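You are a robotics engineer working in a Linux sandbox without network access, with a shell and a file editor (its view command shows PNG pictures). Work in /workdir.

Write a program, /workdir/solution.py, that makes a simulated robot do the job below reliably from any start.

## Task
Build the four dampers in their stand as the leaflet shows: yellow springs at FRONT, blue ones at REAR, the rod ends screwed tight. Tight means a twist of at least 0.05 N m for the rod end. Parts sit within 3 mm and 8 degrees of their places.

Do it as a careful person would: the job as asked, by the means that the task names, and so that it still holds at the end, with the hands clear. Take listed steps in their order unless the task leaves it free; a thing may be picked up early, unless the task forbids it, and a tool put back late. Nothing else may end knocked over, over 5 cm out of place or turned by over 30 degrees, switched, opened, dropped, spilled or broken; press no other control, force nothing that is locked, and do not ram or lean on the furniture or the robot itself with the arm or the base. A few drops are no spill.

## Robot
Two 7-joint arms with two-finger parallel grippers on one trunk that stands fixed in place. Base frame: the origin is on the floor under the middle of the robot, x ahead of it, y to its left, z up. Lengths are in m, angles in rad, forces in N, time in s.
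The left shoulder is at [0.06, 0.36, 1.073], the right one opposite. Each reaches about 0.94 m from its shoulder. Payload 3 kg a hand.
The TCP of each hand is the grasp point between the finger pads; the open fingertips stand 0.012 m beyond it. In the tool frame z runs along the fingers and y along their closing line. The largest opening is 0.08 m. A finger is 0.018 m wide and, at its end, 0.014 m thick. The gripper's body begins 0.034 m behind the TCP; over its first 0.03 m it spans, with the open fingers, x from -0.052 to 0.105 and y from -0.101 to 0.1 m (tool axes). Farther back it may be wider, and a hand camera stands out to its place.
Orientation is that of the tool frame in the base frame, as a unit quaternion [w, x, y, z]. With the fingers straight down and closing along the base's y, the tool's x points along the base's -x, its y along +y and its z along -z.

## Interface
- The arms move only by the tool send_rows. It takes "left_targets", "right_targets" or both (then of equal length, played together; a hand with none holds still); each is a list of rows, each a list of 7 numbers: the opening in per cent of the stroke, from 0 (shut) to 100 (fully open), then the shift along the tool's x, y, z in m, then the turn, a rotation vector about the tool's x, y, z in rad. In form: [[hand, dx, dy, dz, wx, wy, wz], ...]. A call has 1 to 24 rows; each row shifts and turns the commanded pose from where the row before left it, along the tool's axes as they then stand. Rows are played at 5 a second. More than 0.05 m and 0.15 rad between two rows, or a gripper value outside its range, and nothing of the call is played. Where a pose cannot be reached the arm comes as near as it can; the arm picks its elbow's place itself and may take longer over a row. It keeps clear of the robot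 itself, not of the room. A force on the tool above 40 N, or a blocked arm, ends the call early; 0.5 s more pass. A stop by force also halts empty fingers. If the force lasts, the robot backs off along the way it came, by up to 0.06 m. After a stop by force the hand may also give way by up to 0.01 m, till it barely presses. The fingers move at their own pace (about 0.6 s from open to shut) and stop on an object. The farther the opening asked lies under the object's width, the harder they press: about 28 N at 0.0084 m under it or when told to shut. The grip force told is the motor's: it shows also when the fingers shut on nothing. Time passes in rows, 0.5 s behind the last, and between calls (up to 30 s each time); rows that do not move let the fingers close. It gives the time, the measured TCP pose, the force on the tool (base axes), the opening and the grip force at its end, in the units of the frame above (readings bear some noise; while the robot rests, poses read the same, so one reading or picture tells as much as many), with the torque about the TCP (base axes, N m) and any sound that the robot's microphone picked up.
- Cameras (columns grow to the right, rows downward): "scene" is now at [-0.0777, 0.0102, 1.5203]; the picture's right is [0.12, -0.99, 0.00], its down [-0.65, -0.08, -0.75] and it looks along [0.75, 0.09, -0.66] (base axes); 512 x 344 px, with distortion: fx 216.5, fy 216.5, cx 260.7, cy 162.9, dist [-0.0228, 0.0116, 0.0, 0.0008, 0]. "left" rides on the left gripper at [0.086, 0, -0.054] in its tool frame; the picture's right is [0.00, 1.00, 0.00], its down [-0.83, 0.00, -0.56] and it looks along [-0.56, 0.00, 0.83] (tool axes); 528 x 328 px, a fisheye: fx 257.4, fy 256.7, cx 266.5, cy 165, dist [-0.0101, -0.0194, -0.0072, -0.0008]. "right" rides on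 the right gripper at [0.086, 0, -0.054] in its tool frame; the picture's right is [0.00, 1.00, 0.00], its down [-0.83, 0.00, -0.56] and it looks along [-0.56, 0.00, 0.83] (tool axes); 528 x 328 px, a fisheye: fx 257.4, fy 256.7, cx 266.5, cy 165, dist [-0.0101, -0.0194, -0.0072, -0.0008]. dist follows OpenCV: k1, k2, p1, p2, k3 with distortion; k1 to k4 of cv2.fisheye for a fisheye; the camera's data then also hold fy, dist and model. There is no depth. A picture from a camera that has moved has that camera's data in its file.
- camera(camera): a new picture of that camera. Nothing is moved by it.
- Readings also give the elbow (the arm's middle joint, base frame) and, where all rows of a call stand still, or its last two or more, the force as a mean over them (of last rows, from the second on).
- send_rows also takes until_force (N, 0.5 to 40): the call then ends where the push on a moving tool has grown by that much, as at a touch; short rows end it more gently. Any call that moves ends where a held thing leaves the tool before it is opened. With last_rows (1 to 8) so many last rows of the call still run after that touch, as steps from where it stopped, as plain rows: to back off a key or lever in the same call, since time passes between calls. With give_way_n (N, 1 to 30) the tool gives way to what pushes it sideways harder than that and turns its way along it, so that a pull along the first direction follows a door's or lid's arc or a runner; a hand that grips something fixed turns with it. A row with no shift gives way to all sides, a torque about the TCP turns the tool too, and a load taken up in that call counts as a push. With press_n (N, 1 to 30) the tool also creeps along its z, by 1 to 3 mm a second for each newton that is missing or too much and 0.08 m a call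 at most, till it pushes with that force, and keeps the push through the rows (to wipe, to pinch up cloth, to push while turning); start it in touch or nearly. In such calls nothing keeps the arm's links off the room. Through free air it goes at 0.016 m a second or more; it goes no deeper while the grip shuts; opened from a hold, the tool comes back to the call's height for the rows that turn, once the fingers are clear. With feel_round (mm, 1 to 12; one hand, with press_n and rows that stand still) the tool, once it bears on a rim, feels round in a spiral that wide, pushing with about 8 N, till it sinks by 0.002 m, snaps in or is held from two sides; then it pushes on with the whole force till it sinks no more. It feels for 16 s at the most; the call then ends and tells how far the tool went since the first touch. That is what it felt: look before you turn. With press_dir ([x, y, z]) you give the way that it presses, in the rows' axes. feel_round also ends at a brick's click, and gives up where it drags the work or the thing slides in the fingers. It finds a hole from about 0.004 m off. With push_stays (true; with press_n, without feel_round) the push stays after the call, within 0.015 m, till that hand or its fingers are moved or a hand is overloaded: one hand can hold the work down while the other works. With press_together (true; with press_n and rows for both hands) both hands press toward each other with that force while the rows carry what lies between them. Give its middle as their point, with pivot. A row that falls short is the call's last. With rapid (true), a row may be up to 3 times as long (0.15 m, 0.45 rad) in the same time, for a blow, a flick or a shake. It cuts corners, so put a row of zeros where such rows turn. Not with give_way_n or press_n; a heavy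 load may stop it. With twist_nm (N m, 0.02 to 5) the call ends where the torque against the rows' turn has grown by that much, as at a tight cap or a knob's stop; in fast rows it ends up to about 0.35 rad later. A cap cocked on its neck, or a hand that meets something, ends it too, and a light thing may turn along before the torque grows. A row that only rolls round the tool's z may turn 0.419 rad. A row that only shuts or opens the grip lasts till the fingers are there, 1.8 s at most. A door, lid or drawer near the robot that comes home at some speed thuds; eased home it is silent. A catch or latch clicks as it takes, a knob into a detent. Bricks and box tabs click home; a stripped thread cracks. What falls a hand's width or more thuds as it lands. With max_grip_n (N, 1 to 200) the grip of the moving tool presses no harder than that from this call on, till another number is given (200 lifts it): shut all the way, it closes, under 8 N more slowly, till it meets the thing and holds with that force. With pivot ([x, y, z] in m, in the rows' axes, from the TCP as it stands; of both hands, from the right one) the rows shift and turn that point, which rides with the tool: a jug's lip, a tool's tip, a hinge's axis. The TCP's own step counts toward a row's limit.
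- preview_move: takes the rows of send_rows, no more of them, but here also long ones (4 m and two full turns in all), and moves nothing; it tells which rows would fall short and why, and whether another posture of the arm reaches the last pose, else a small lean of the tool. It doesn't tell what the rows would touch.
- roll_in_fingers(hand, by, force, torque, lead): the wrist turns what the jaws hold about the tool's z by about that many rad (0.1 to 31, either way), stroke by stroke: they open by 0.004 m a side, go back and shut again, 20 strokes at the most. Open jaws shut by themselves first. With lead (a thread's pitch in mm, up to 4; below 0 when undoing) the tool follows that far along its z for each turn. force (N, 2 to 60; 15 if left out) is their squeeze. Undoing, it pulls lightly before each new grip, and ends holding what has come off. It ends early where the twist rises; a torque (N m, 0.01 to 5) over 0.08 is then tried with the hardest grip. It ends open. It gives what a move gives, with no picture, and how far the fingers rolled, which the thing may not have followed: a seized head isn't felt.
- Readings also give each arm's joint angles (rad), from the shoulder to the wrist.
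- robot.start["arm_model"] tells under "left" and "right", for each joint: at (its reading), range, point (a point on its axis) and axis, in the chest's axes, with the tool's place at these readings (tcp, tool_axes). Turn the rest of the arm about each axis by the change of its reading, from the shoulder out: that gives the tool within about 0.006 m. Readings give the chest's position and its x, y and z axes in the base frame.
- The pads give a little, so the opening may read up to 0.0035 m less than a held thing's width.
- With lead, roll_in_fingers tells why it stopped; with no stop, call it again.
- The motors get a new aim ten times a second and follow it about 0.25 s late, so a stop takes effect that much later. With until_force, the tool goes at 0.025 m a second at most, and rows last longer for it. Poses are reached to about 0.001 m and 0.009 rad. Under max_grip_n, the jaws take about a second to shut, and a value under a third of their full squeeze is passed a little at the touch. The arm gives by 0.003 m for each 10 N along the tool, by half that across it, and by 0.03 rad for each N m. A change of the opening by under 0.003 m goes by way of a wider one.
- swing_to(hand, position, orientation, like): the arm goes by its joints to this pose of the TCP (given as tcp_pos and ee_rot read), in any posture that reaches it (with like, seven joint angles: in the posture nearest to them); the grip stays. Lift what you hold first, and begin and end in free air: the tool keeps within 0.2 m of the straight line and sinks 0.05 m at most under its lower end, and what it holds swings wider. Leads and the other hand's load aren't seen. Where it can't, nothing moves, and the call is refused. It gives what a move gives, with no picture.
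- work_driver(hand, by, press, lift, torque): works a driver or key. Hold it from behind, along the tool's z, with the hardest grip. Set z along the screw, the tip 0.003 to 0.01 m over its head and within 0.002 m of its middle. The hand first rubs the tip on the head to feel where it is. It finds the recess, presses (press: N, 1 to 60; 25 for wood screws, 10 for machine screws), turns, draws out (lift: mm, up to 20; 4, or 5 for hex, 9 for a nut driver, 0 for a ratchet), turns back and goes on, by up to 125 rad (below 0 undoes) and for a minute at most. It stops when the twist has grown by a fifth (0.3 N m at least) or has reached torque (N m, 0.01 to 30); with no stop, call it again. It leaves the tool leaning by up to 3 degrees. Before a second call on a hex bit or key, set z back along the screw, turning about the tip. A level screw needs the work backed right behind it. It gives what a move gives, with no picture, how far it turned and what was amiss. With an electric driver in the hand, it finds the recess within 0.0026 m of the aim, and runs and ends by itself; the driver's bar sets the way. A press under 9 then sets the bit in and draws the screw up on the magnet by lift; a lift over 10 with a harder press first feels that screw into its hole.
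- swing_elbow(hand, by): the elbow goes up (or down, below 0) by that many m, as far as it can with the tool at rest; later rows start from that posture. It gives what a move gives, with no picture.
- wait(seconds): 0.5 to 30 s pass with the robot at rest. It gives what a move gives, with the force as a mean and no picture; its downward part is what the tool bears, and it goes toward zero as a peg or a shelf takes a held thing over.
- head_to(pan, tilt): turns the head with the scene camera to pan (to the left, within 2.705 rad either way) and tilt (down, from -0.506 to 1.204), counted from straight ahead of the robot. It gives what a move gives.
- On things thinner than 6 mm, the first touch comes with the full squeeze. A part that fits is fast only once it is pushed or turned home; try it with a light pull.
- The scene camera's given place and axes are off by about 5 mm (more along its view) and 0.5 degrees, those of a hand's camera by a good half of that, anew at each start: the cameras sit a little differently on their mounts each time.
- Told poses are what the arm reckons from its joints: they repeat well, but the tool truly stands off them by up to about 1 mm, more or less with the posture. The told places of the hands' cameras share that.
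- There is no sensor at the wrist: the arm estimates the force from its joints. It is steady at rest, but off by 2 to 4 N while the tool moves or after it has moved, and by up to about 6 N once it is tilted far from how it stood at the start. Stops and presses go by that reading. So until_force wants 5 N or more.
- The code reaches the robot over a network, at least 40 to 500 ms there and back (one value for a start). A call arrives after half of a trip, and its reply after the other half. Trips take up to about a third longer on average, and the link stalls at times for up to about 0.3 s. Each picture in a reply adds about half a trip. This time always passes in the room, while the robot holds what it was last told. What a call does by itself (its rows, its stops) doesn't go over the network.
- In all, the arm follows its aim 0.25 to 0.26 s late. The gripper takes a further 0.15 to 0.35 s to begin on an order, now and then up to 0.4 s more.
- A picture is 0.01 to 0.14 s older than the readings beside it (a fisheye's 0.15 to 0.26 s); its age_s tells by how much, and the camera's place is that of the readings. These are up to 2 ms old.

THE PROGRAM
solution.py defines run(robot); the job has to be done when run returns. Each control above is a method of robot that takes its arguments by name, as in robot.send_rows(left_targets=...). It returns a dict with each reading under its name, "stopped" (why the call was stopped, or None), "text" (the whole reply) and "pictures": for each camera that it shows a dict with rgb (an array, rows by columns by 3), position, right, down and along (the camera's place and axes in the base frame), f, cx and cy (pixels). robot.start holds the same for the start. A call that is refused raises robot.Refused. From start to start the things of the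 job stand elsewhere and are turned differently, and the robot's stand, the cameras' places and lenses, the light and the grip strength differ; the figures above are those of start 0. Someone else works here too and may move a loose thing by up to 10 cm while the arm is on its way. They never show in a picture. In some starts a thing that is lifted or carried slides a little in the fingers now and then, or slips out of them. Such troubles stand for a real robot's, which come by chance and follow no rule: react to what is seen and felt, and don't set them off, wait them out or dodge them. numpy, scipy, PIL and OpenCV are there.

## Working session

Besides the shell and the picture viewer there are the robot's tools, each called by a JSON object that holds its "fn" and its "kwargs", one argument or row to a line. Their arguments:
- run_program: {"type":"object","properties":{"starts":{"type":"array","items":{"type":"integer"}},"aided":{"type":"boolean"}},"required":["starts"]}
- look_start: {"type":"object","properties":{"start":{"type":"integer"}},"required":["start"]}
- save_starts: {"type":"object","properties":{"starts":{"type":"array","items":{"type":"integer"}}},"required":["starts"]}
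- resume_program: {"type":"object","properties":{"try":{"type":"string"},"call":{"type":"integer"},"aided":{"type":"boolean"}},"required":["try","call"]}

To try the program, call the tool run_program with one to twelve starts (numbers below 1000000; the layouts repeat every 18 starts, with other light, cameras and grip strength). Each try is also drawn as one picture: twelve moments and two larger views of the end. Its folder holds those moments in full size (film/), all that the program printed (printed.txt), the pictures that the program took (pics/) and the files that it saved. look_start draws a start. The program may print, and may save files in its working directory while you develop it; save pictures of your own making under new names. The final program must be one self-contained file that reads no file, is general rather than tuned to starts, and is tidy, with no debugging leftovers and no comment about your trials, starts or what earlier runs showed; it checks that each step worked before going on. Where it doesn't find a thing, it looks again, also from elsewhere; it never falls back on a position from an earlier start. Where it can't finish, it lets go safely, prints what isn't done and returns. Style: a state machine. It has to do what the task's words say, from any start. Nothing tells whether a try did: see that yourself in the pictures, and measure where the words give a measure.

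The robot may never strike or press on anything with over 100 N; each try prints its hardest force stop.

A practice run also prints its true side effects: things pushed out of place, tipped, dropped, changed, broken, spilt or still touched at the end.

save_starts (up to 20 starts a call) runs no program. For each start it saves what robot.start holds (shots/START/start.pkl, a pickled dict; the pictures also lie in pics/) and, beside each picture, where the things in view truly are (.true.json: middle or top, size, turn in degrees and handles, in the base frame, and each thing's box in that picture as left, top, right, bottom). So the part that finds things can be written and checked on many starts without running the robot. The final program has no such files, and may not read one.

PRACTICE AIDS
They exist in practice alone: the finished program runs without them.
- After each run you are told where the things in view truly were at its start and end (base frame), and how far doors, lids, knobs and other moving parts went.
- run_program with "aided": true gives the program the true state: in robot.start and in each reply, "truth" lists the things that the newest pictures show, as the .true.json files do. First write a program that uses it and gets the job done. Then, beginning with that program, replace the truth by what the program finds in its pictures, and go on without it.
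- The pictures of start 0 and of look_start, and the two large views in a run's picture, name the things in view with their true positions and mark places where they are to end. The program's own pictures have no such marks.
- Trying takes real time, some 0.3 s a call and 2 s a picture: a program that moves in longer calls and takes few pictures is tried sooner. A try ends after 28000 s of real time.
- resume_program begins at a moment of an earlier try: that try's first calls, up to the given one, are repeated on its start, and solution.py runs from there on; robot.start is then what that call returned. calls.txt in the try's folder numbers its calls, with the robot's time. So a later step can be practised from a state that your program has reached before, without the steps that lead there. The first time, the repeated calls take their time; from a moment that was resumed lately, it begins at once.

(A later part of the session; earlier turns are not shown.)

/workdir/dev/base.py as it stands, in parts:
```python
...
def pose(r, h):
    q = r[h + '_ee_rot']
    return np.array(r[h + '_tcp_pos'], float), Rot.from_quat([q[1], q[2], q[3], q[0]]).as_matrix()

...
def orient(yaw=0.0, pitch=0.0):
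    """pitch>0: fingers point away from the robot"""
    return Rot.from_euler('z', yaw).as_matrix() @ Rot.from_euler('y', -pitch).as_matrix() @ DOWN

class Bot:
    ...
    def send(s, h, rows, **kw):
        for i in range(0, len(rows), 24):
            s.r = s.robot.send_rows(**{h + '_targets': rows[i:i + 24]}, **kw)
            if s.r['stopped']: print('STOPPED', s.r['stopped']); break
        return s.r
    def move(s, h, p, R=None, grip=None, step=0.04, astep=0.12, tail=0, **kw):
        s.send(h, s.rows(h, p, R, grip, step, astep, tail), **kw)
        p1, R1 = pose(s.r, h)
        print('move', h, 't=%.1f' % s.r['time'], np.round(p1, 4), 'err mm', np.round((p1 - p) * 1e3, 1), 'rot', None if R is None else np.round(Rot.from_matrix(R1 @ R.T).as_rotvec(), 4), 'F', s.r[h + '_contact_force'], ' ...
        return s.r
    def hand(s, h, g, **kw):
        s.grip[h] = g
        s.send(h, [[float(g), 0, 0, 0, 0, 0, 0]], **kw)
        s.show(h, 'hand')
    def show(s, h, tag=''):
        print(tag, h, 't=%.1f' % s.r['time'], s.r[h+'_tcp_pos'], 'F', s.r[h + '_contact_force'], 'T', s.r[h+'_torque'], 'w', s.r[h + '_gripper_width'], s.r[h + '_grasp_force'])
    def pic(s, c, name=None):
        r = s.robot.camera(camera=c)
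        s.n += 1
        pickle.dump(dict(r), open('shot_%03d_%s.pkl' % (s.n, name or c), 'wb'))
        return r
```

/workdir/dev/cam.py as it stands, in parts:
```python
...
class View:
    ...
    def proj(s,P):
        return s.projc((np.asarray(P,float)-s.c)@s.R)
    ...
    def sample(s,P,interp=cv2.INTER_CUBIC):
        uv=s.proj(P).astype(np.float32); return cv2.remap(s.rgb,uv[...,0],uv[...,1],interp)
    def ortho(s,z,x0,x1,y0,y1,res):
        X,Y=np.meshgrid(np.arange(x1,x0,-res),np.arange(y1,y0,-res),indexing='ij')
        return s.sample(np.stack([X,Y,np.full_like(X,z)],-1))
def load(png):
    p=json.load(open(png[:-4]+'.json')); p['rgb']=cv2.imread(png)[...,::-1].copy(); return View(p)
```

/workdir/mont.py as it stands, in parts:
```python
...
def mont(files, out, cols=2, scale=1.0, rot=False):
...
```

View /workdir/tmp/a.png

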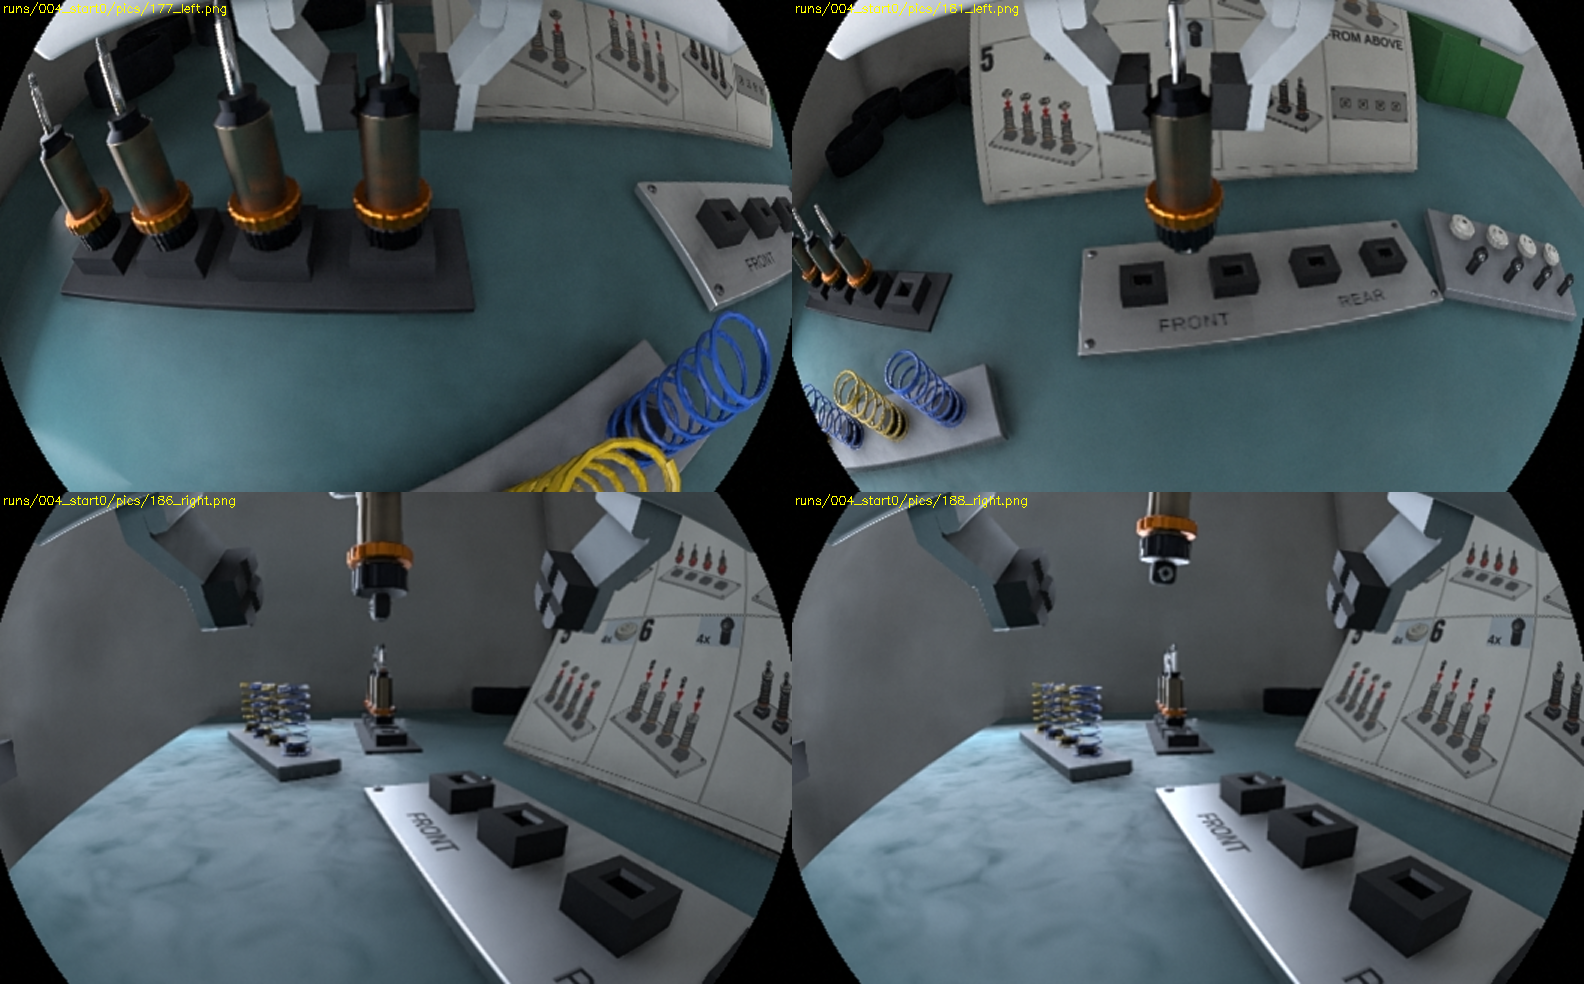

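```bash
cd /workdir; python3 - <<'E'
import pickle,numpy as np
from scipy.spatial.transform import Rotation as Rot
np.set_printoptions(suppress=True,linewidth=200,precision=2)
L=pickle.load(open('runs/005_start0/log.pkl','rb'))
c=np.array([0.72,-0.02,0.85])
last=None
for tag,p,R,pm,Rm,q,F in L:
    if tag in('x','yaw') and last is not None and np.linalg.norm(pm-last[0])<2e-4 and np.abs(Rm-last[1]).max()<0.003: continue
    last=(pm,Rm)
    print(tag,(p-c)*1e3,'meas',(pm-c)*1e3,'err',(pm-p)*1e3,np.round(Rot.from_matrix(Rm@R.T).as_rotvec()*1e3))
E
```

```text
first [0. 0. 0.] meas [-0.2 -0.9  0. ] err [-0.2 -0.9  0. ] [-0.  5. -0.]
x [0.15 0.   0.  ] meas [-0.1 -0.7 -0.1] err [-0.25 -0.7  -0.1 ] [ 0.  3. -2.]
x [0.75 0.   0.  ] meas [ 0.8 -0.3 -0.1] err [ 0.05 -0.3  -0.1 ] [ 0.  3. -2.]
x [1.5 0.  0. ] meas [ 1.9 -0.2  0. ] err [ 0.4 -0.2  0. ] [ 0.  3. -2.]
x [2.7 0.  0. ] meas [ 2.7  0.  -0.1] err [ 0.   0.  -0.1] [ 0.  3. -2.]
x [3.6 0.  0. ] meas [ 2.9 -1.2 -0.2] err [-0.7 -1.2 -0.2] [ 0.  3. -2.]
x [2.4 0.  0. ] meas [ 1.7 -0.2  0. ] err [-0.7 -0.2  0. ] [ 0.  3. -2.]
rand [ 0.82 -1.38 -2.75] meas [ 0.8 -1.8 -2.7] err [-0.02 -0.42  0.05] [ 0.  3. -2.]
rand [-2.9   1.88  2.48] meas [-3.4  1.   2.7] err [-0.5  -0.88  0.22] [ 0.  3. -2.]
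rand [0.64 1.38 0.26] meas [0.6 0.7 0.2] err [-0.04 -0.68 -0.06] [ 0.  3. -2.]
rand [ 2.61  1.9  -2.98] meas [ 2.4  2.  -2.6] err [-0.21  0.1   0.38] [ 0.  3. -2.]
rand [ 2.14 -2.8   1.38] meas [ 2.  -3.3  1.3] err [-0.14 -0.5  -0.08] [ 0.  3. -2.]
rand [-1.95  2.18  0.25] meas [-2.2  1.5  0.7] err [-0.25 -0.68  0.45] [ 0.  3. -2.]
rand [-1.2  -0.46 -2.83] meas [-2.  -0.7 -3. ] err [-0.8  -0.24 -0.17] [ 0.  3. -2.]
rand [-2.25  1.02  0.88] meas [-2.8  0.5  1.1] err [-0.55 -0.52  0.22] [ 0.  3. -2.]
rand [ 0.69 -0.7   2.98] meas [-0.1 -1.4  3.4] err [-0.79 -0.7   0.42] [ 0.  3. -2.]
rand [2.89 1.11 0.9 ] meas [2.7 0.7 0.9] err [-0.19 -0.41 -0.  ] [ 0.  3. -2.]
rand [ 1.13 -0.67 -2.19] meas [ 0.8 -0.8 -2.1] err [-0.33 -0.13  0.09] [ 0.  3. -2.]
rand [ 1.33  0.15 -1.14] meas [ 0.9 -0.7 -1.1] err [-0.43 -0.85  0.04] [ 0.  3. -2.]
rand [-0.08  2.34  2.6 ] meas [-0.4  1.6  2.9] err [-0.32 -0.74  0.3 ] [ 0.  3. -2.]
rand [-0.85  0.43 -1.07] meas [-1.1  0.1 -1.3] err [-0.25 -0.33 -0.23] [ 0.  3. -2.]
rand [ 0.57 -0.97 -0.65] meas [ 0.1 -1.1 -1. ] err [-0.47 -0.13 -0.35] [ 0.  3. -2.]
rand [ 2.34 -1.64  0.74] meas [ 1.8 -2.3  0.8] err [-0.54 -0.66  0.06] [ 0.  3. -2.]
rand [-2.5   2.    1.72] meas [-2.7  1.5  1.8] err [-0.2  -0.5   0.08] [ 0.  3. -2.]
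rand [-1.56  2.26 -2.65] meas [-1.6  1.7 -2.7] err [-0.04 -0.56 -0.05] [ 0.  3. -2.]
rand [-0.98 -2.1  -0.3 ] meas [-1.  -2.2 -0.5] err [-0.02 -0.1  -0.2 ] [ 0.  3. -2.]
rand [ 1.78 -1.62 -2.69] meas [ 1.3 -1.9 -2.5] err [-0.48 -0.28  0.19] [ 0.  3. -2.]
rand [-0.57 -1.81 -2.46] meas [-1.1 -2.3 -2.5] err [-0.53 -0.49 -0.04] [ 0.  3. -2.]
rand [ 0.48 -1.21  1.03] meas [ 0.4 -1.8  0.9] err [-0.08 -0.59 -0.13] [ 0.  3. -2.]
rand [-1.8   2.65 -0.81] meas [-2.2  1.8 -1.1] err [-0.4  -0.85 -0.29] [ 0.  3. -2.]
rand [-2.37  0.77  2.56] meas [-2.6  0.1  2.4] err [-0.23 -0.67 -0.16] [ 0.  3. -2.]
rand [-0.36  2.73 -0.  ] meas [-0.8  2.3  0.2] err [-0.44 -0.43  0.2 ] [ 0.  3. -2.]
big [-4.49  7.21 29.71] meas [-4.8  6.5 30. ] err [-0.31 -0.71  0.29] [ 0.  3. -2.]
big [26.94 -2.4  15.46] meas [26.  -3.4 15.3] err [-0.94 -1.   -0.16] [-0.  5. -0.]
big [-0.15  1.76 17.15] meas [-1.   1.3 17.3] err [-0.85 -0.46  0.15] [-2.  2. -2.]
big [-5.12 14.07 12.67] meas [-5.4 14.  12.7] err [-0.28 -0.07  0.03] [-2.  2. -2.]
big [ 25.92 -23.1   13.74] meas [ 25.8 -23.8  13.6] err [-0.12 -0.7  -0.14] [ 0.  3. -2.]
big [ 25.65  28.08 -29.12] meas [ 25.3  27.3 -29.2] err [-0.35 -0.78 -0.08] [ 0.  3. -2.]
big [21.82 28.87 27.43] meas [21.3 28.1 28. ] err [-0.52 -0.77  0.57] [ 0.  3. -2.]
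big [-21.07  28.36  23.4 ] meas [-21.6  27.4  23.3] err [-0.53 -0.96 -0.1 ] [-2.  2. -2.]
big [ 19.34  -1.2  -16.06] meas [ 18.8  -2.  -15.9] err [-0.54 -0.8   0.16] [ 0.  3. -2.]
big [ 18.11  25.41 -14.03] meas [ 17.4  25.1 -13.7] err [-0.71 -0.31  0.33] [ 0.  3. -2.]
big [ 2.34 -3.43 25.86] meas [ 1.3 -4.1 26.5] err [-1.04 -0.67  0.64] [-1.  1. -2.]
big [-27.57  13.92   6.86] meas [-28.3  13.2   7.3] err [-0.73 -0.72  0.44] [-2.  2. -2.]
big [-28.3   13.15 -29.04] meas [-29.1  12.3 -28.9] err [-0.8  -0.85  0.14] [ 0.  3. -2.]
big [15.48  0.77 25.75] meas [14.6  0.5 26.4] err [-0.88 -0.27  0.65] [ 0.  3. -2.]
big [-26.04  20.48 -26.  ] meas [-26.5  19.8 -26.1] err [-0.46 -0.68 -0.1 ] [-2.  2. -2.]
yaw [0. 0. 0.] meas [-1.3 -0.6  0.2] err [-1.3 -0.6  0.2] [ 0.  3. -2.]
yaw [0. 0. 0.] meas [-0.3 -0.4  0.1] err [-0.3 -0.4  0.1] [ 0.  3. -4.]
yaw [0. 0. 0.] meas [-0.3 -0.4  0.1] err [-0.3 -0.4  0.1] [-1.  3.  2.]
yaw [0. 0. 0.] meas [-0.3 -0.4  0.1] err [-0.3 -0.4  0.1] [1. 3. 1.]
yaw [0. 0. 0.] meas [-0.2 -0.4  0.1] err [-0.2 -0.4  0.1] [-1.  4.  1.]
yaw [0. 0. 0.] meas [-0.3 -0.4  0.1] err [-0.3 -0.4  0.1] [ 1.  4. -0.]
bigrot [-9.34 -4.18 27.96] meas [-10.6  -4.5  28.2] err [-1.26 -0.32  0.24] [-3. -3. -4.]
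bigrot [-15.5   23.29 -16.45] meas [-16.4  23.  -16.9] err [-0.9  -0.29 -0.45] [-3.  2.  0.]
bigrot [ 5.17  3.25 18.58] meas [ 3.8  2.4 19.1] err [-1.37 -0.85  0.52] [-0. -3. -2.]
bigrot [-5.23 19.09  7.59] meas [-6.4 18.7  7.7] err [-1.17 -0.39  0.11] [-2. -2. -0.]
bigrot [ 3.16  5.64 20.9 ] meas [ 2.4  4.8 20.8] err [-0.76 -0.84 -0.1 ] [ 2. -1.  0.]
bigrot [ 24.6  -27.42  19.36] meas [ 23.5 -28.   19.2] err [-1.1  -0.58 -0.16] [ 2.  2. -2.]
bigrot [-29.4   -8.1  -25.28] meas [-30.1  -8.8 -25.2] err [-0.7  -0.7   0.08] [-2.  1. -7.]
bigrot [ 12.16  26.63 -22.39] meas [ 11.4  26.6 -22.2] err [-0.76 -0.03  0.19] [0. 1. 3.]
bigrot [-7.15 -4.21 -0.67] meas [-8.2 -4.9  0.1] err [-1.05 -0.69  0.77] [-5.  1. -2.]
bigrot [-11.47 -13.81  21.79] meas [-12.5 -14.4  22. ] err [-1.03 -0.59  0.21] [ 1.  3. -2.]
bigrot [ -9.34  29.7  -11.04] meas [ -9.6  29.2 -10.7] err [-0.26 -0.5   0.34] [ 3.  3. -3.]
bigrot [18.74 10.07 27.5 ] meas [18.3  8.9 27.5] err [-0.44 -1.17 -0.  ] [-2.  3. -0.]
bigrot [ 21.64 -15.17 -21.53] meas [ 21.3 -16.2 -21.3] err [-0.34 -1.03  0.23] [ 3.  1. -3.]
bigrot [-19.98  -6.27  24.62] meas [-20.5  -6.3  25.7] err [-0.52 -0.03  1.08] [1. 0. 1.]
bigrot [-18.35   1.56   1.41] meas [-19.    0.7   1.8] err [-0.65 -0.86  0.39] [ 3.  1. -0.]
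back [0. 0. 0.] meas [-0.9 -1.   0.5] err [-0.9 -1.   0.5] [ 4.  4. -4.]
back [ 0.  0. 10.] meas [-0.9 -0.2 10.3] err [-0.9 -0.2  0.3] [ 5.  2. -4.]
back [ 0.  0. 20.] meas [-1.1 -0.1 20.1] err [-1.1 -0.1  0.1] [ 5.  2. -4.]
```

```bash
cd /workdir; ls runs/004_start0/pics/*.png | xargs -n1 basename | tr '\n' ' '; cat > dev/ba.py <<'E'
import sys; sys.path[:0]=['dev','.']
from cam import *; import glob
from scipy.optimize import least_squares
np.set_printoptions(suppress=True,linewidth=200,precision=2)
def grid(im,a0,b0,res,step,sa=-1,sb=-1):
    im=im.copy()
    for k in range(-2000,2000):
        v=k*step; i=int(round((v-a0)*sa/res)); j=int(round((v-b0)*sb/res))
        if 0<=i<im.shape[0]: cv2.line(im,(0,i),(8,i),(0,255,255)); cv2.putText(im,'%d'%round(v*1e3),(9,i+4),0,0.35,(0,255,255))
        if 0<=j<im.shape[1]: cv2.line(im,(j,0),(j,8),(0,255,255)); cv2.putText(im,'%d'%round(v*1e3),(j-8,18),0,0.35,(0,255,255))
    return im
def gam(im,g=0.6): return (255*(im/255.)**g).astype(np.uint8)[...,::-1].copy()
E
python3 - <<'E'
import sys; sys.path[:0]=['dev','.']
from ba import *; from mont import mont
F=sorted(glob.glob('runs/004_start0/pics/*_right.png'))
for i,f in enumerate(F): print(i,f[-13:],load(f).c*1e3,end='; ')
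v=load(F[15])
ims=[grid(gam(v.ortho(z,0.70,0.82,-0.11,0.17,0.0002)),0.82,0.17,0.0002,0.01) for z in (0.745,0.758)]
mont(ims,'tmp/a.png',1,1.0)
E
```

```text
000_left.png 000_right.png 000_scene.png 049_right.png 052_right.png 056_right.png 059_right.png 063_right.png 066_right.png 069_right.png 071_right.png 073_right.png 076_right.png 078_right.png 081_right.png 083_right.png 086_right.png 088_right.png 090_right.png 093_right.png 096_right.png 098_right.png 101_right.png 103_right.png 111_left.png 114_left.png 118_left.png 121_left.png 124_left.png 128_left.png 130_left.png 133_left.png 135_left.png 137_left.png 140_left.png 142_left.png 145_left.png 147_left.png 149_left.png 152_left.png 154_left.png 156_left.png 159_left.png 161_left.png 163_left.png 165_left.png 168_left.png 170_left.png 175_left.png 177_left.png 179_left.png 181_left.png 184_right.png 186_right.png 188_right.png 0 000_right.png [ 428.9 -100.9 1049.9]; 1 049_right.png [633.5 -19.6 904.8]; 2 052_right.png [633.5 -19.6 904.9]; 3 056_right.png [633.5 -19.6 904.9]; 4 059_right.png [633.5 -19.6 904.9]; 5 063_right.png [633.5 -19.6 904.8]; 6 066_right.png [633.5 -19.5 904.9]; 7 069_right.png [654.    0.4 854.6]; 8 071_right.png [655.  -59.7 854.9]; 9 073_right.png [665.9  12.1 826.7]; 10 076_right.png [ 697.8 -105.4  845.9]; 11 078_right.png [ 744.  -125.8  854. ]; 12 081_right.png [680.9  43.  854.3]; 13 083_right.png [735.   46.4 915.4]; 14 086_right.png [701.2  30.7 897.1]; 15 088_right.png [721.7 -49.5 847. ]; 16 090_right.png [ 670.5 -127.2  853.9]; 17 093_right.png [ 666.6 -205.3  837.3]; 18 096_right.png [ 715.7 -248.1  837. ]; 19 098_right.png [ 677.1 -152.3  816.8]; 20 101_right.png [ 711.2 -157.6  864.9]; 21 103_right.png [715.1 -71.  836.9]; 22 184_right.png [645.8 -85.  836.9]; 23 186_right.png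 [684.1 -54.2 816.3]; 24 188_right.png [684.4 -54.9 816.5]; 
```

View /workdir/tmp/a.png

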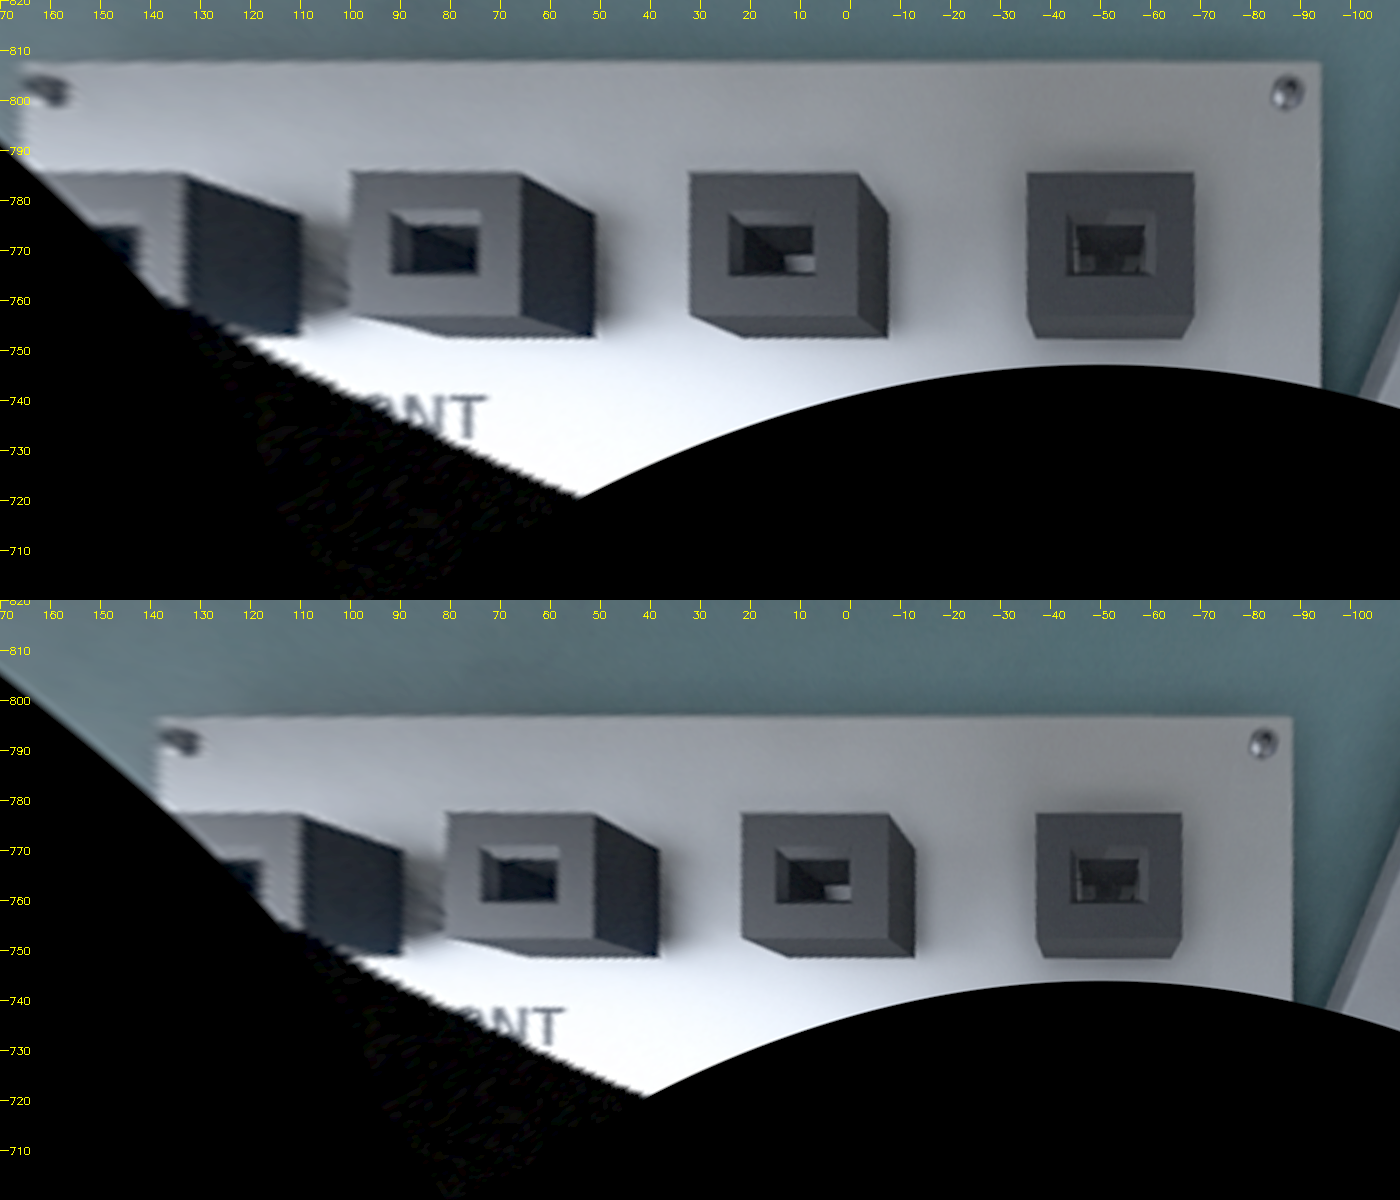

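```bash
cd /workdir; cat >> dev/ba.py <<'E'
def prep(v):
    if not hasattr(v,'img'):
        v.img=cv2.GaussianBlur(v.rgb.astype(np.float32),(0,0),0.6)
        h,w=v.rgb.shape[:2]; U,V=np.meshgrid(np.arange(w),np.arange(h))
        v.ok=(np.hypot(U-v.pp[0],V-v.pp[1])<255)&(U>3)&(V>3)&(U<w-4)&(V<h-4)&~((V>228)&(np.abs(U-v.pp[0])>80))
def search(v,uv,n,rng,sign):
    prep(v)
    t=np.arange(-rng-1,rng+1.01,0.25)
    q=(uv[:,None]+t[None,:,None]*n[:,None]).astype(np.float32)
    s=cv2.remap(v.img,q[...,0],q[...,1],cv2.INTER_CUBIC)
    g=s[:,4:]-s[:,:-4]; t=t[2:-2]
    m=np.linalg.norm(g,axis=-1)/1.732; m=np.where(sign[:,None]!=0,sign[:,None]*g.mean(-1),m)
    k=np.argmax(m[:,1:-1]*((m[:,1:-1]>=m[:,2:])&(m[:,1:-1]>=m[:,:-2])),1)+1; i=np.arange(len(k))
    a,b,c=m[i,k-1],m[i,k],m[i,k+1]
    d=t[k]+0.25*np.clip(0.5*(a-c)/(a-2*b+c-1e-9),-1,1)
    h,w=v.ok.shape
    ok=v.ok[np.clip(uv[:,1].round().astype(int),0,h-1),np.clip(uv[:,0].round().astype(int),0,w-1)]&(b>3)&(b>=a)&(b>=c)
    return uv+d[:,None]*n, ok*np.minimum(b/12,1)
def box_edges(cam,c,half,step=0.003,top_only=False):
    """silhouette of a box in local axes: unit coords"""
    out=[]
    rel=cam-c
    for ax in range(3):
        a,b=[k for k in range(3) if k!=ax]
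        for sa in(-1,1):
            for sb in(-1,1):
                va,vb=sa*rel[a]>half[a],sb*rel[b]>half[b]
                if top_only:
                    if not(b==2 and sb==1) or va: continue
                elif va==vb: continue
                n=max(2,int(2*half[ax]/step)); U=np.zeros((n,3)); U[:,ax]=np.linspace(-.8,.8,n); U[:,a]=sa;U[:,b]=sb
                T=np.zeros((n,3));T[:,ax]=1; N=np.zeros((n,3)); N[:,a]=sa;N[:,b]=sb
                out.append((U,T,N))
    return [np.vstack(o) for o in zip(*out)]
def normals(v,P,T,N):
    uv=v.proj(P); t=v.proj(P+1e-4*T)-uv; o=v.proj(P+1e-4*N)-uv
    n=np.stack([-t[:,1],t[:,0]],1); n/=np.linalg.norm(n,axis=1)[:,None]+1e-12
    return uv,n*np.where((n*o).sum(1)<0,-1,1)[:,None]
E
cat > dev/fit_stand.py <<'E'
from ba import *
def fit(V,x0,free_dims=True,jit=0.3e-3,verbose=True):
    nv=len(V)
    x=np.r_[x0,0.058,0.0125,0.0145,0.013,0.042,0.127,0.042,np.zeros(6),np.zeros(6*nv)]; xp=x.copy()
    sig=np.r_[[1,1,1,1],[0.01 if free_dims else 1e-6]*7,[3e-3]*3,[0.006]*3,([jit]*3+[jit*2]*3)*nv]
    def world(x,kind,U):
        L=np.where(kind[:,None]<4,U*[x[5],x[6],x[7]/2]+np.c_[0*kind,(1.5-kind)*x[4],0*kind-x[7]/2],np.c_[np.where(U[:,0]>0,x[8],x[10])*U[:,0],U[:,1]*x[9],0*kind-x[7]])
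        return L@Rot.from_euler('z',x[3]).as_matrix().T+x[:3]
    for rng in (9,6,4,2,1.5,1.5):
        D=[]
        for j,v in enumerate(V):
            v.set(x[11:17]+x[17+6*j:23+6*j]); cam=v.c-x[:3]; L=[]
            for k in range(5):
                U,T,N=box_edges(cam,np.array([0,(1.5-k)*x[4],-x[7]/2]),[x[5],x[6],x[7]/2]) if k<4 else box_edges(cam,np.array([0,0,-x[7]-.002]),[x[8],x[9],.002],0.006,True)
                L.append((np.full(len(U),k),U,T,N))
            kind,U,T,N=[np.concatenate(o) for o in zip(*L)]
            uv,n=normals(v,world(x,kind,U),T,N); q,w=search(v,uv,n,rng,(kind<4)*1.0); m=w>0
            D.append((kind[m],U[m],n[m],q[m],w[m]))
        def res(x,split=False):
            o=[]
            for j,(v,(kind,U,n,q,w)) in enumerate(zip(V,D)):
                v.set(x[11:17]+x[17+6*j:23+6*j]); e=((v.proj(world(x,kind,U))-q)*n).sum(1)
                s=rng/5; o.append(e if split else w*np.sign(e)*s*np.sqrt(np.log1p((e/s)**2))/0.5)
            return o if split else np.concatenate(o+[(x-xp)/sig])
        x=least_squares(res,x,x_scale=1e-3,max_nfev=6).x
    if verbose:
        print('pose',x[:4]*1e3,'dims',x[4:11]*1e3,'mount',x[11:17]*1e3)
        for j,e in enumerate(res(x,True)): print('  ',len(e),'%.2f'%np.median(np.abs(e)),x[17+6*j:23+6*j]*1e3)
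    return x
if __name__=='__main__':
    F=sorted(glob.glob('runs/004_start0/pics/*_right.png')); V=[load(F[i]) for i in (1,7,8,9,10,11,12,13,14,15)]
    xr=fit(V,[0.765,0.036,0.758,0])
    F=sorted(glob.glob('runs/004_start0/pics/*_left.png')); V=[load(F[i]) for i in (1,7,8,9,10,11,12,13,14,15,16)]
    xl=fit(V,[0.765,0.036,0.758,0])
    pickle.dump({'left':xl[11:17],'right':xr[11:17]},open('tmp/mount0.pkl','wb'))
E
time python3 dev/fit_stand.py
```

```text
pose [765.48  34.75 760.42  -1.31] dims [ 56.04  11.91  13.94  12.95  41.26 124.48  41.76] mount [ 2.68 -0.42  2.96 -3.26 -0.69 -0.4 ]
   227 0.13 [ 0.    0.18  0.03 -0.15  0.06  0.09]
   168 0.09 [ 0.02 -0.05 -0.    0.1  -0.03  0.22]
   173 0.11 [ 0.06  0.05  0.09  0.07  0.13 -0.26]
   225 0.13 [ 0.05  0.15 -0.08 -0.24 -0.06  0.14]
   134 0.14 [ 0.12 -0.03 -0.11 -0.14  0.04 -0.04]
   230 0.16 [ 0.03  0.08 -0.33  0.05  0.06 -0.24]
   198 0.12 [ 0.02 -0.2   0.28  0.28  0.08 -0.01]
   157 0.18 [-0.09 -0.26  0.14  0.04 -0.13 -0.17]
   227 0.10 [ 0.1  -0.1  -0.08  0.29 -0.2  -0.09]
   173 0.11 [-0.27  0.18  0.09 -0.34  0.03  0.35]
pose [764.17  35.32 760.41  -1.93] dims [ 55.84  11.84  13.89  12.95  41.21 124.18  41.66] mount [-0.77 -2.35 -4.93  0.1   2.4   2.52]
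   227 0.13 [ 0.17 -0.11 -0.1   0.    0.1  -0.06]
   173 0.09 [ 0.01 -0.09 -0.2   0.    0.08  0.06]
   209 0.11 [-0.1   0.06 -0.05 -0.22 -0.22 -0.03]
   222 0.12 [ 0.06 -0.07  0.08 -0.1   0.12  0.52]
   176 0.14 [ 0.06  0.05  0.32 -0.05  0.06 -0.06]
   247 0.15 [-0.   -0.31  0.35  0.41  0.09 -0.29]
   225 0.12 [-0.11  0.26 -0.21 -0.06 -0.01 -0.35]
   198 0.15 [ 0.02  0.26 -0.28 -0.18  0.12 -0.19]
   227 0.12 [-0.05 -0.09 -0.23  0.11 -0.23  0.46]
   194 0.11 [-0.21  0.03  0.03 -0.03 -0.22  0.18]
   227 0.14 [ 0.15 -0.01  0.24  0.11  0.15 -0.21]
real	0m6.927s
user	0m12.312s
sys	0m0.104s
```

```bash
cd /workdir; cat >> dev/ba.py <<'E'
def side(v,xy,z0,z1,half=0.018,res=0.00012,step=0.005):
    d=np.array([xy[0]-v.c[0],xy[1]-v.c[1],0]); d/=np.linalg.norm(d); r=np.array([d[1],-d[0],0])
    Z,S=np.meshgrid(np.arange(z1,z0,-res),np.arange(-half,half,res),indexing='ij')
    P=np.array([xy[0],xy[1],0])+S[...,None]*r+Z[...,None]*np.array([0,0,1])
    im=grid(gam(v.sample(P)),z1,-half,res,step,-1,1)
    cv2.putText(im,'cz %.0f d %.0f'%(v.c[2]*1e3,1e3*np.hypot(*(v.c[:2]-xy))),(40,im.shape[0]-4),0,0.4,(0,0,255))
    return im
E
python3 - <<'E'
import sys; sys.path[:0]=['dev','.']
from ba import *; from mont import mont
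M=pickle.load(open('tmp/mount0.pkl','rb'))
def L(n,r='004'):
    v=load(f'runs/{r}_start0/pics/{n}.png'); v.set(M[n[4:]]); return v
ims=[side(L('161_left'),(0.7805,0.3415),0.745,0.85),side(L('188_right'),(0.7215,0.105),0.845,0.95),side(L('186_right'),(0.716,0.100),0.825,0.93),side(L('175_left'),(0.7755,0.298),0.745,0.85),side(L('165_left'),(0.672,0.277),0.735,0.84)]
a=np.hstack([i[:870] for i in ims])
ims=[side(L('029_right','003'),(0.723,-0.170),0.742,0.785),side(L('098_right'),(0.723,-0.170),0.742,0.785),side(L('103_right'),(0.74,-0.129),0.742,0.785),side(L('098_right'),(0.764,-0.187),0.742,0.785),side(L('101_right'),(0.764,-0.187),0.742,0.785)]
cv2.imwrite('tmp/a.png',np.vstack([a,np.hstack(ims)]))
E
```

```text
(no output)
```

View /workdir/tmp/a.png

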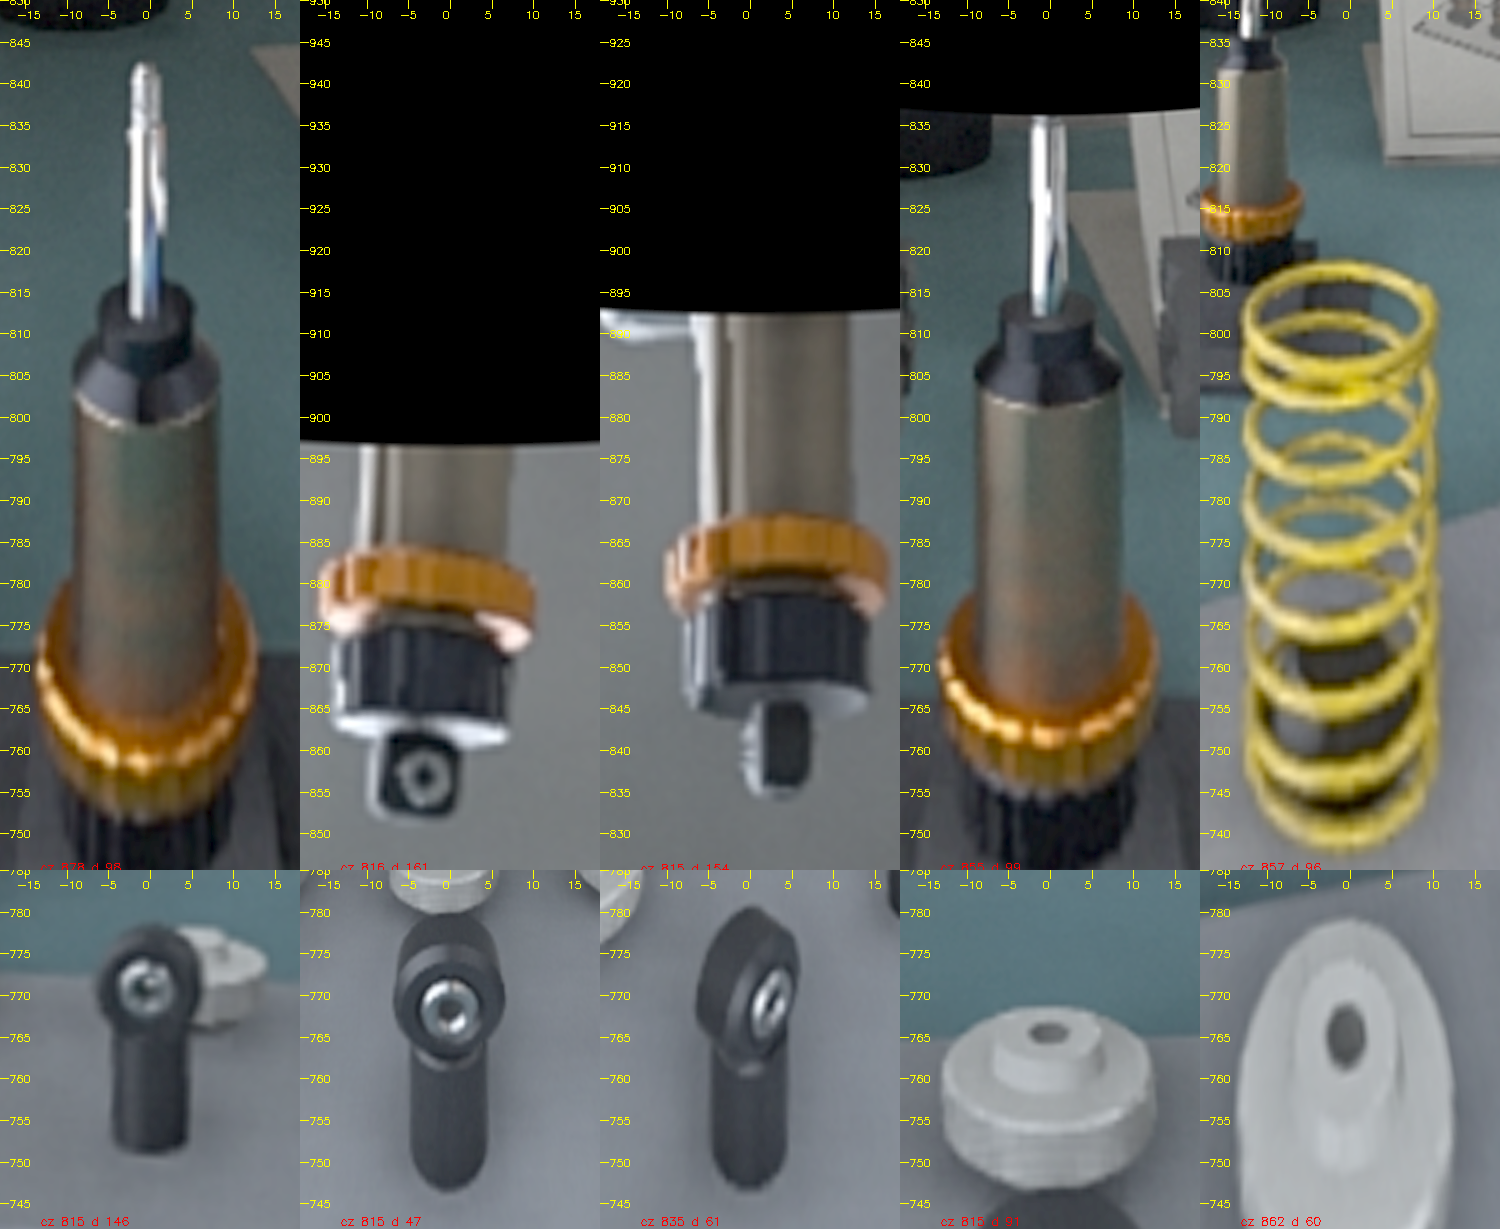

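```bash
cd /workdir; cat >> dev/base.py <<'E'
    def fine(s, h, p, R, tries=3):
        p=np.array(p,float)
        for i in range(tries):
            p0, R0 = pose(s.r, h)
            w = np.round(Rot.from_matrix(R0.T @ R).as_rotvec()/0.00873*0.9)*0.00873
            d = R0.T @ (p - p0); k = np.round(d/0.001)*0.001; f = d-k
            if np.abs(d[:2]).max()<0.00025 and abs(d[2])<0.0006 and not w.any(): break
            g=float(s.grip[h]); rows=[[g,*k,*w]]
            if np.abs(f[:2]).max()>0.00012:
                th=0.00873*17; a=np.round(np.array([f[1],-f[0]])/th/0.001)*0.001
                rows+=[[g,0,0,0,0,0,th],[g,*a,0,0,0,0],[g,0,0,0,0,0,-th],[g,*-a,0,0,0,0]]
            s.send(h,[[float(x) for x in r] for r in rows]+[[g,0,0,0,0,0,0]])
            p1,R1=pose(s.r,h)
            print('  fine',np.round(d*1e3,2),'->',np.round(R0.T@(p-p1)*1e3,2),np.round(Rot.from_matrix(R1.T @ R).as_rotvec()*1e3))
    def down(s,h,dz,n,**kw):
        for i in range(n):
            p0,R0=pose(s.r,h)
            s.send(h,[[float(s.grip[h]),*map(float,R0.T@[0,0,-dz]),0,0,0]]+[[float(s.grip[h]),0,0,0,0,0,0]]*2,**kw); s.show(h,'  down')
            if s.r[h+'_contact_force'][2]>6: break
    def truth(s,name,near,cam=None):
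        r=s.pic(cam) if cam else s.r
        T=[t for t in r['truth'] if name in t['name']]
        t=min(T,key=lambda t:np.linalg.norm(np.array(t['centre'][:2])-near[:2])) if T else None
        print('  TRUTH',t and (t['name'],t['centre'],t['yaw'],t['tilt'],t['foot_top_z']))
    def extra(s):
        print('  TEXT',[l for l in s.r['text'].split('\n') if not l.startswith(('left_','right_','chest','head','time'))])
E
cat > dev/e4.py <<'E'
def run(robot):
    b = Bot(robot)
    b.move('right',[0.6,-0.25,0.95],orient())
    h='left'
    SL=[np.array([0.7642,0.0353+(1.5-k)*0.056]) for k in range(4)]
    SR=[np.array([0.7655,0.0348+(1.5-k)*0.056]) for k in range(4)]
    for xy,k,yaw,pit in (((0.7755,0.298),3,-0.4,0.3),((0.7805,0.3418),0,0,0.0)):
        R=orient(yaw-0.118,pit)
        b.move(h,[*xy,0.87],R,grip=40); b.fine(h,[*xy,0.87],R)
        b.move(h,[*xy,0.8095],R,until_force=8); b.hand(h,0,max_grip_n=30); b.truth('body',xy,h)
        b.move(h,[*xy,0.91],R); b.truth('body',xy,h)
        R=orient(yaw,pit)
        b.move(h,[*SL[k],0.91],R); b.move(h,[*SL[k],0.829],R); b.fine(h,[*SL[k],0.829],R); b.truth('body',SL[k],h)
        b.down(h,0.002,11); b.extra(); b.hand(h,40); b.truth('body',SL[k],h)
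        b.move(h,[*SL[k],0.91],R)
    for xy,k,yaw,pit in (((0.686,0.236),3,-0.4,0.3),((0.672,0.2775),0,0,0.0)):
        R=orient(0.33,pit)
        b.move(h,[*xy,0.88],R,grip=40);b.move(h,[*xy,0.825],R,grip=40); b.fine(h,[*xy,0.825],R)
        b.move(h,[*xy,0.795],R,until_force=8); b.hand(h,0,max_grip_n=15); b.truth('damper spring',xy,h)
        b.move(h,[*xy,0.91],R); b.truth('damper spring',xy,h)
        R=orient(yaw,pit)
        b.move(h,[*SL[k],0.91],R); b.fine(h,[*SL[k],0.91],R); b.move(h,[*SL[k],0.862],R); b.truth('damper spring',SL[k],h)
        b.down(h,0.008,5);b.down(h,0.002,5); b.extra(); b.hand(h,42); b.truth('damper spring',SL[k],h)
        b.move(h,[*SL[k],0.91],R)
    b.move(h,[0.65,0.35,0.95],orient())
    h='right'
    for xy,k,yaw,pit in (((0.7805,-0.146),3,0,0.0),((0.764,-0.1867),0,0.55,0.38)):
        R=orient(-0.38,pit)
        z=0.7655+0.003*(pit>0)
        b.move(h,[*xy,0.88],R,grip=42);b.move(h,[*xy,0.795],R); b.fine(h,[*xy,0.795],R)
        b.move(h,[*xy,z],R,until_force=8); b.hand(h,0,max_grip_n=20); b.truth('cup',xy,h)
        b.move(h,[*xy,0.88],R); b.truth('cup',xy,h)
        R=orient(yaw,pit)
        b.move(h,[*SR[k],0.88],R); b.move(h,[*SR[k],z+0.098],R); b.fine(h,[*SR[k],z+0.098],R); b.truth('cup',SR[k],h)
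        b.down(h,0.003,13); b.extra(); b.hand(h,42); b.truth('cup',SR[k],h)
        b.move(h,[*SR[k],0.89],R)
    xy,k=(0.74,-0.129),3
    R=orient(-0.38,0)
    b.move(h,[*xy,0.88],R,grip=30);b.move(h,[*xy,0.795],R); b.fine(h,[*xy,0.795],R)
    b.move(h,[*xy,0.775],R,until_force=8); b.hand(h,0,max_grip_n=20); b.truth('rod',xy,h)
    b.move(h,[*xy,0.89],R); b.truth('rod',xy,h)
    R=orient(0.5,0)
    b.move(h,[*SR[k],0.89],R); b.move(h,[*SR[k],0.872],R); b.fine(h,[*SR[k],0.872],R); b.truth('rod',SR[k],h)
    b.down(h,0.001,10); b.extra(); b.truth('rod',SR[k],h)
    print(' '*3000)
E
cat dev/base.py dev/e4.py > solution.py
```

```text
(no output)
```

{"fn": "run_program", "kwargs": {
  "starts": [0],
  "aided": true
}}

```text
start 0: the program ran to its end; ended at 286 s after 192 calls; force stops 2, the hardest at 47 N; side effects: none; picture: runs/006_start0/film.png
truly, at the start (base frame, m): damper body middle [0.791, 0.429, 0.793], turned -97.0 degrees; damper spring middle [0.643, 0.36, 0.778], turned -71.0 degrees; spring cup middle [0.78, -0.146, 0.758], turned -112.0 degrees; damper body middle [0.786, 0.385, 0.793], turned -97.0 degrees; damper spring middle [0.672, 0.277, 0.778], turned -71.0 degrees; spring cup middle [0.764, -0.187, 0.758], turned -112.0 degrees; damper body middle [0.781, 0.341, 0.793], turned -97.0 degrees; damper spring middle [0.686, 0.236, 0.778], turned -71.0 degrees; spring cup middle [0.747, -0.227, 0.758], turned -112.0 degrees; damper body middle [0.776, 0.298, 0.793], turned -97.0 degrees; damper spring middle [0.658, 0.319, 0.778], turned -71.0 degrees; spring cup middle [0.73, -0.268, 0.758], turned -112.0 degrees; rod end middle [0.74, -0.129, 0.765], turned -112.0 degrees; rod end middle [0.723, -0.17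, 0.765], turned -112.0 degrees; rod end middle [0.706, -0.211, 0.765], turned -112.0 degrees; rod end middle [0.689, -0.251, 0.765], turned -112.0 degrees
truly, at the end (base frame, m): damper body middle [0.791, 0.429, 0.793], turned -97.0 degrees; damper spring middle [0.643, 0.36, 0.778], turned -71.0 degrees; spring cup middle [0.765, -0.05, 0.832], turned -89.0 degrees; damper body middle [0.786, 0.385, 0.793], turned -97.0 degrees; damper spring middle [0.765, 0.12, 0.804], turned -90.0 degrees; spring cup middle [0.765, 0.119, 0.832], turned -59.0 degrees; damper body middle [0.765, 0.119, 0.797], turned -90.0 degrees; damper spring middle [0.765, -0.05, 0.804], turned -111.0 degrees; spring cup middle [0.747, -0.227, 0.758], turned -112.0 degrees; damper body middle [0.765, -0.05, 0.797], turned -89.0 degrees; damper spring middle [0.658, 0.319, 0.778], turned -71.0 degrees; spring cup middle [0.73, -0.268, 0.758], turned -112.0 degrees; rod end middle [0.74, -0.129, 0.765], turned -112.0 degrees; rod end middle [0.723, -0.17, 0.765], turned -112.0 degrees; rod end middle [0.706, -0.211, 0.765], turned -112.0 degrees; rod end middle [0.689, -0.251, 0.765], turned -112.0 degrees
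```

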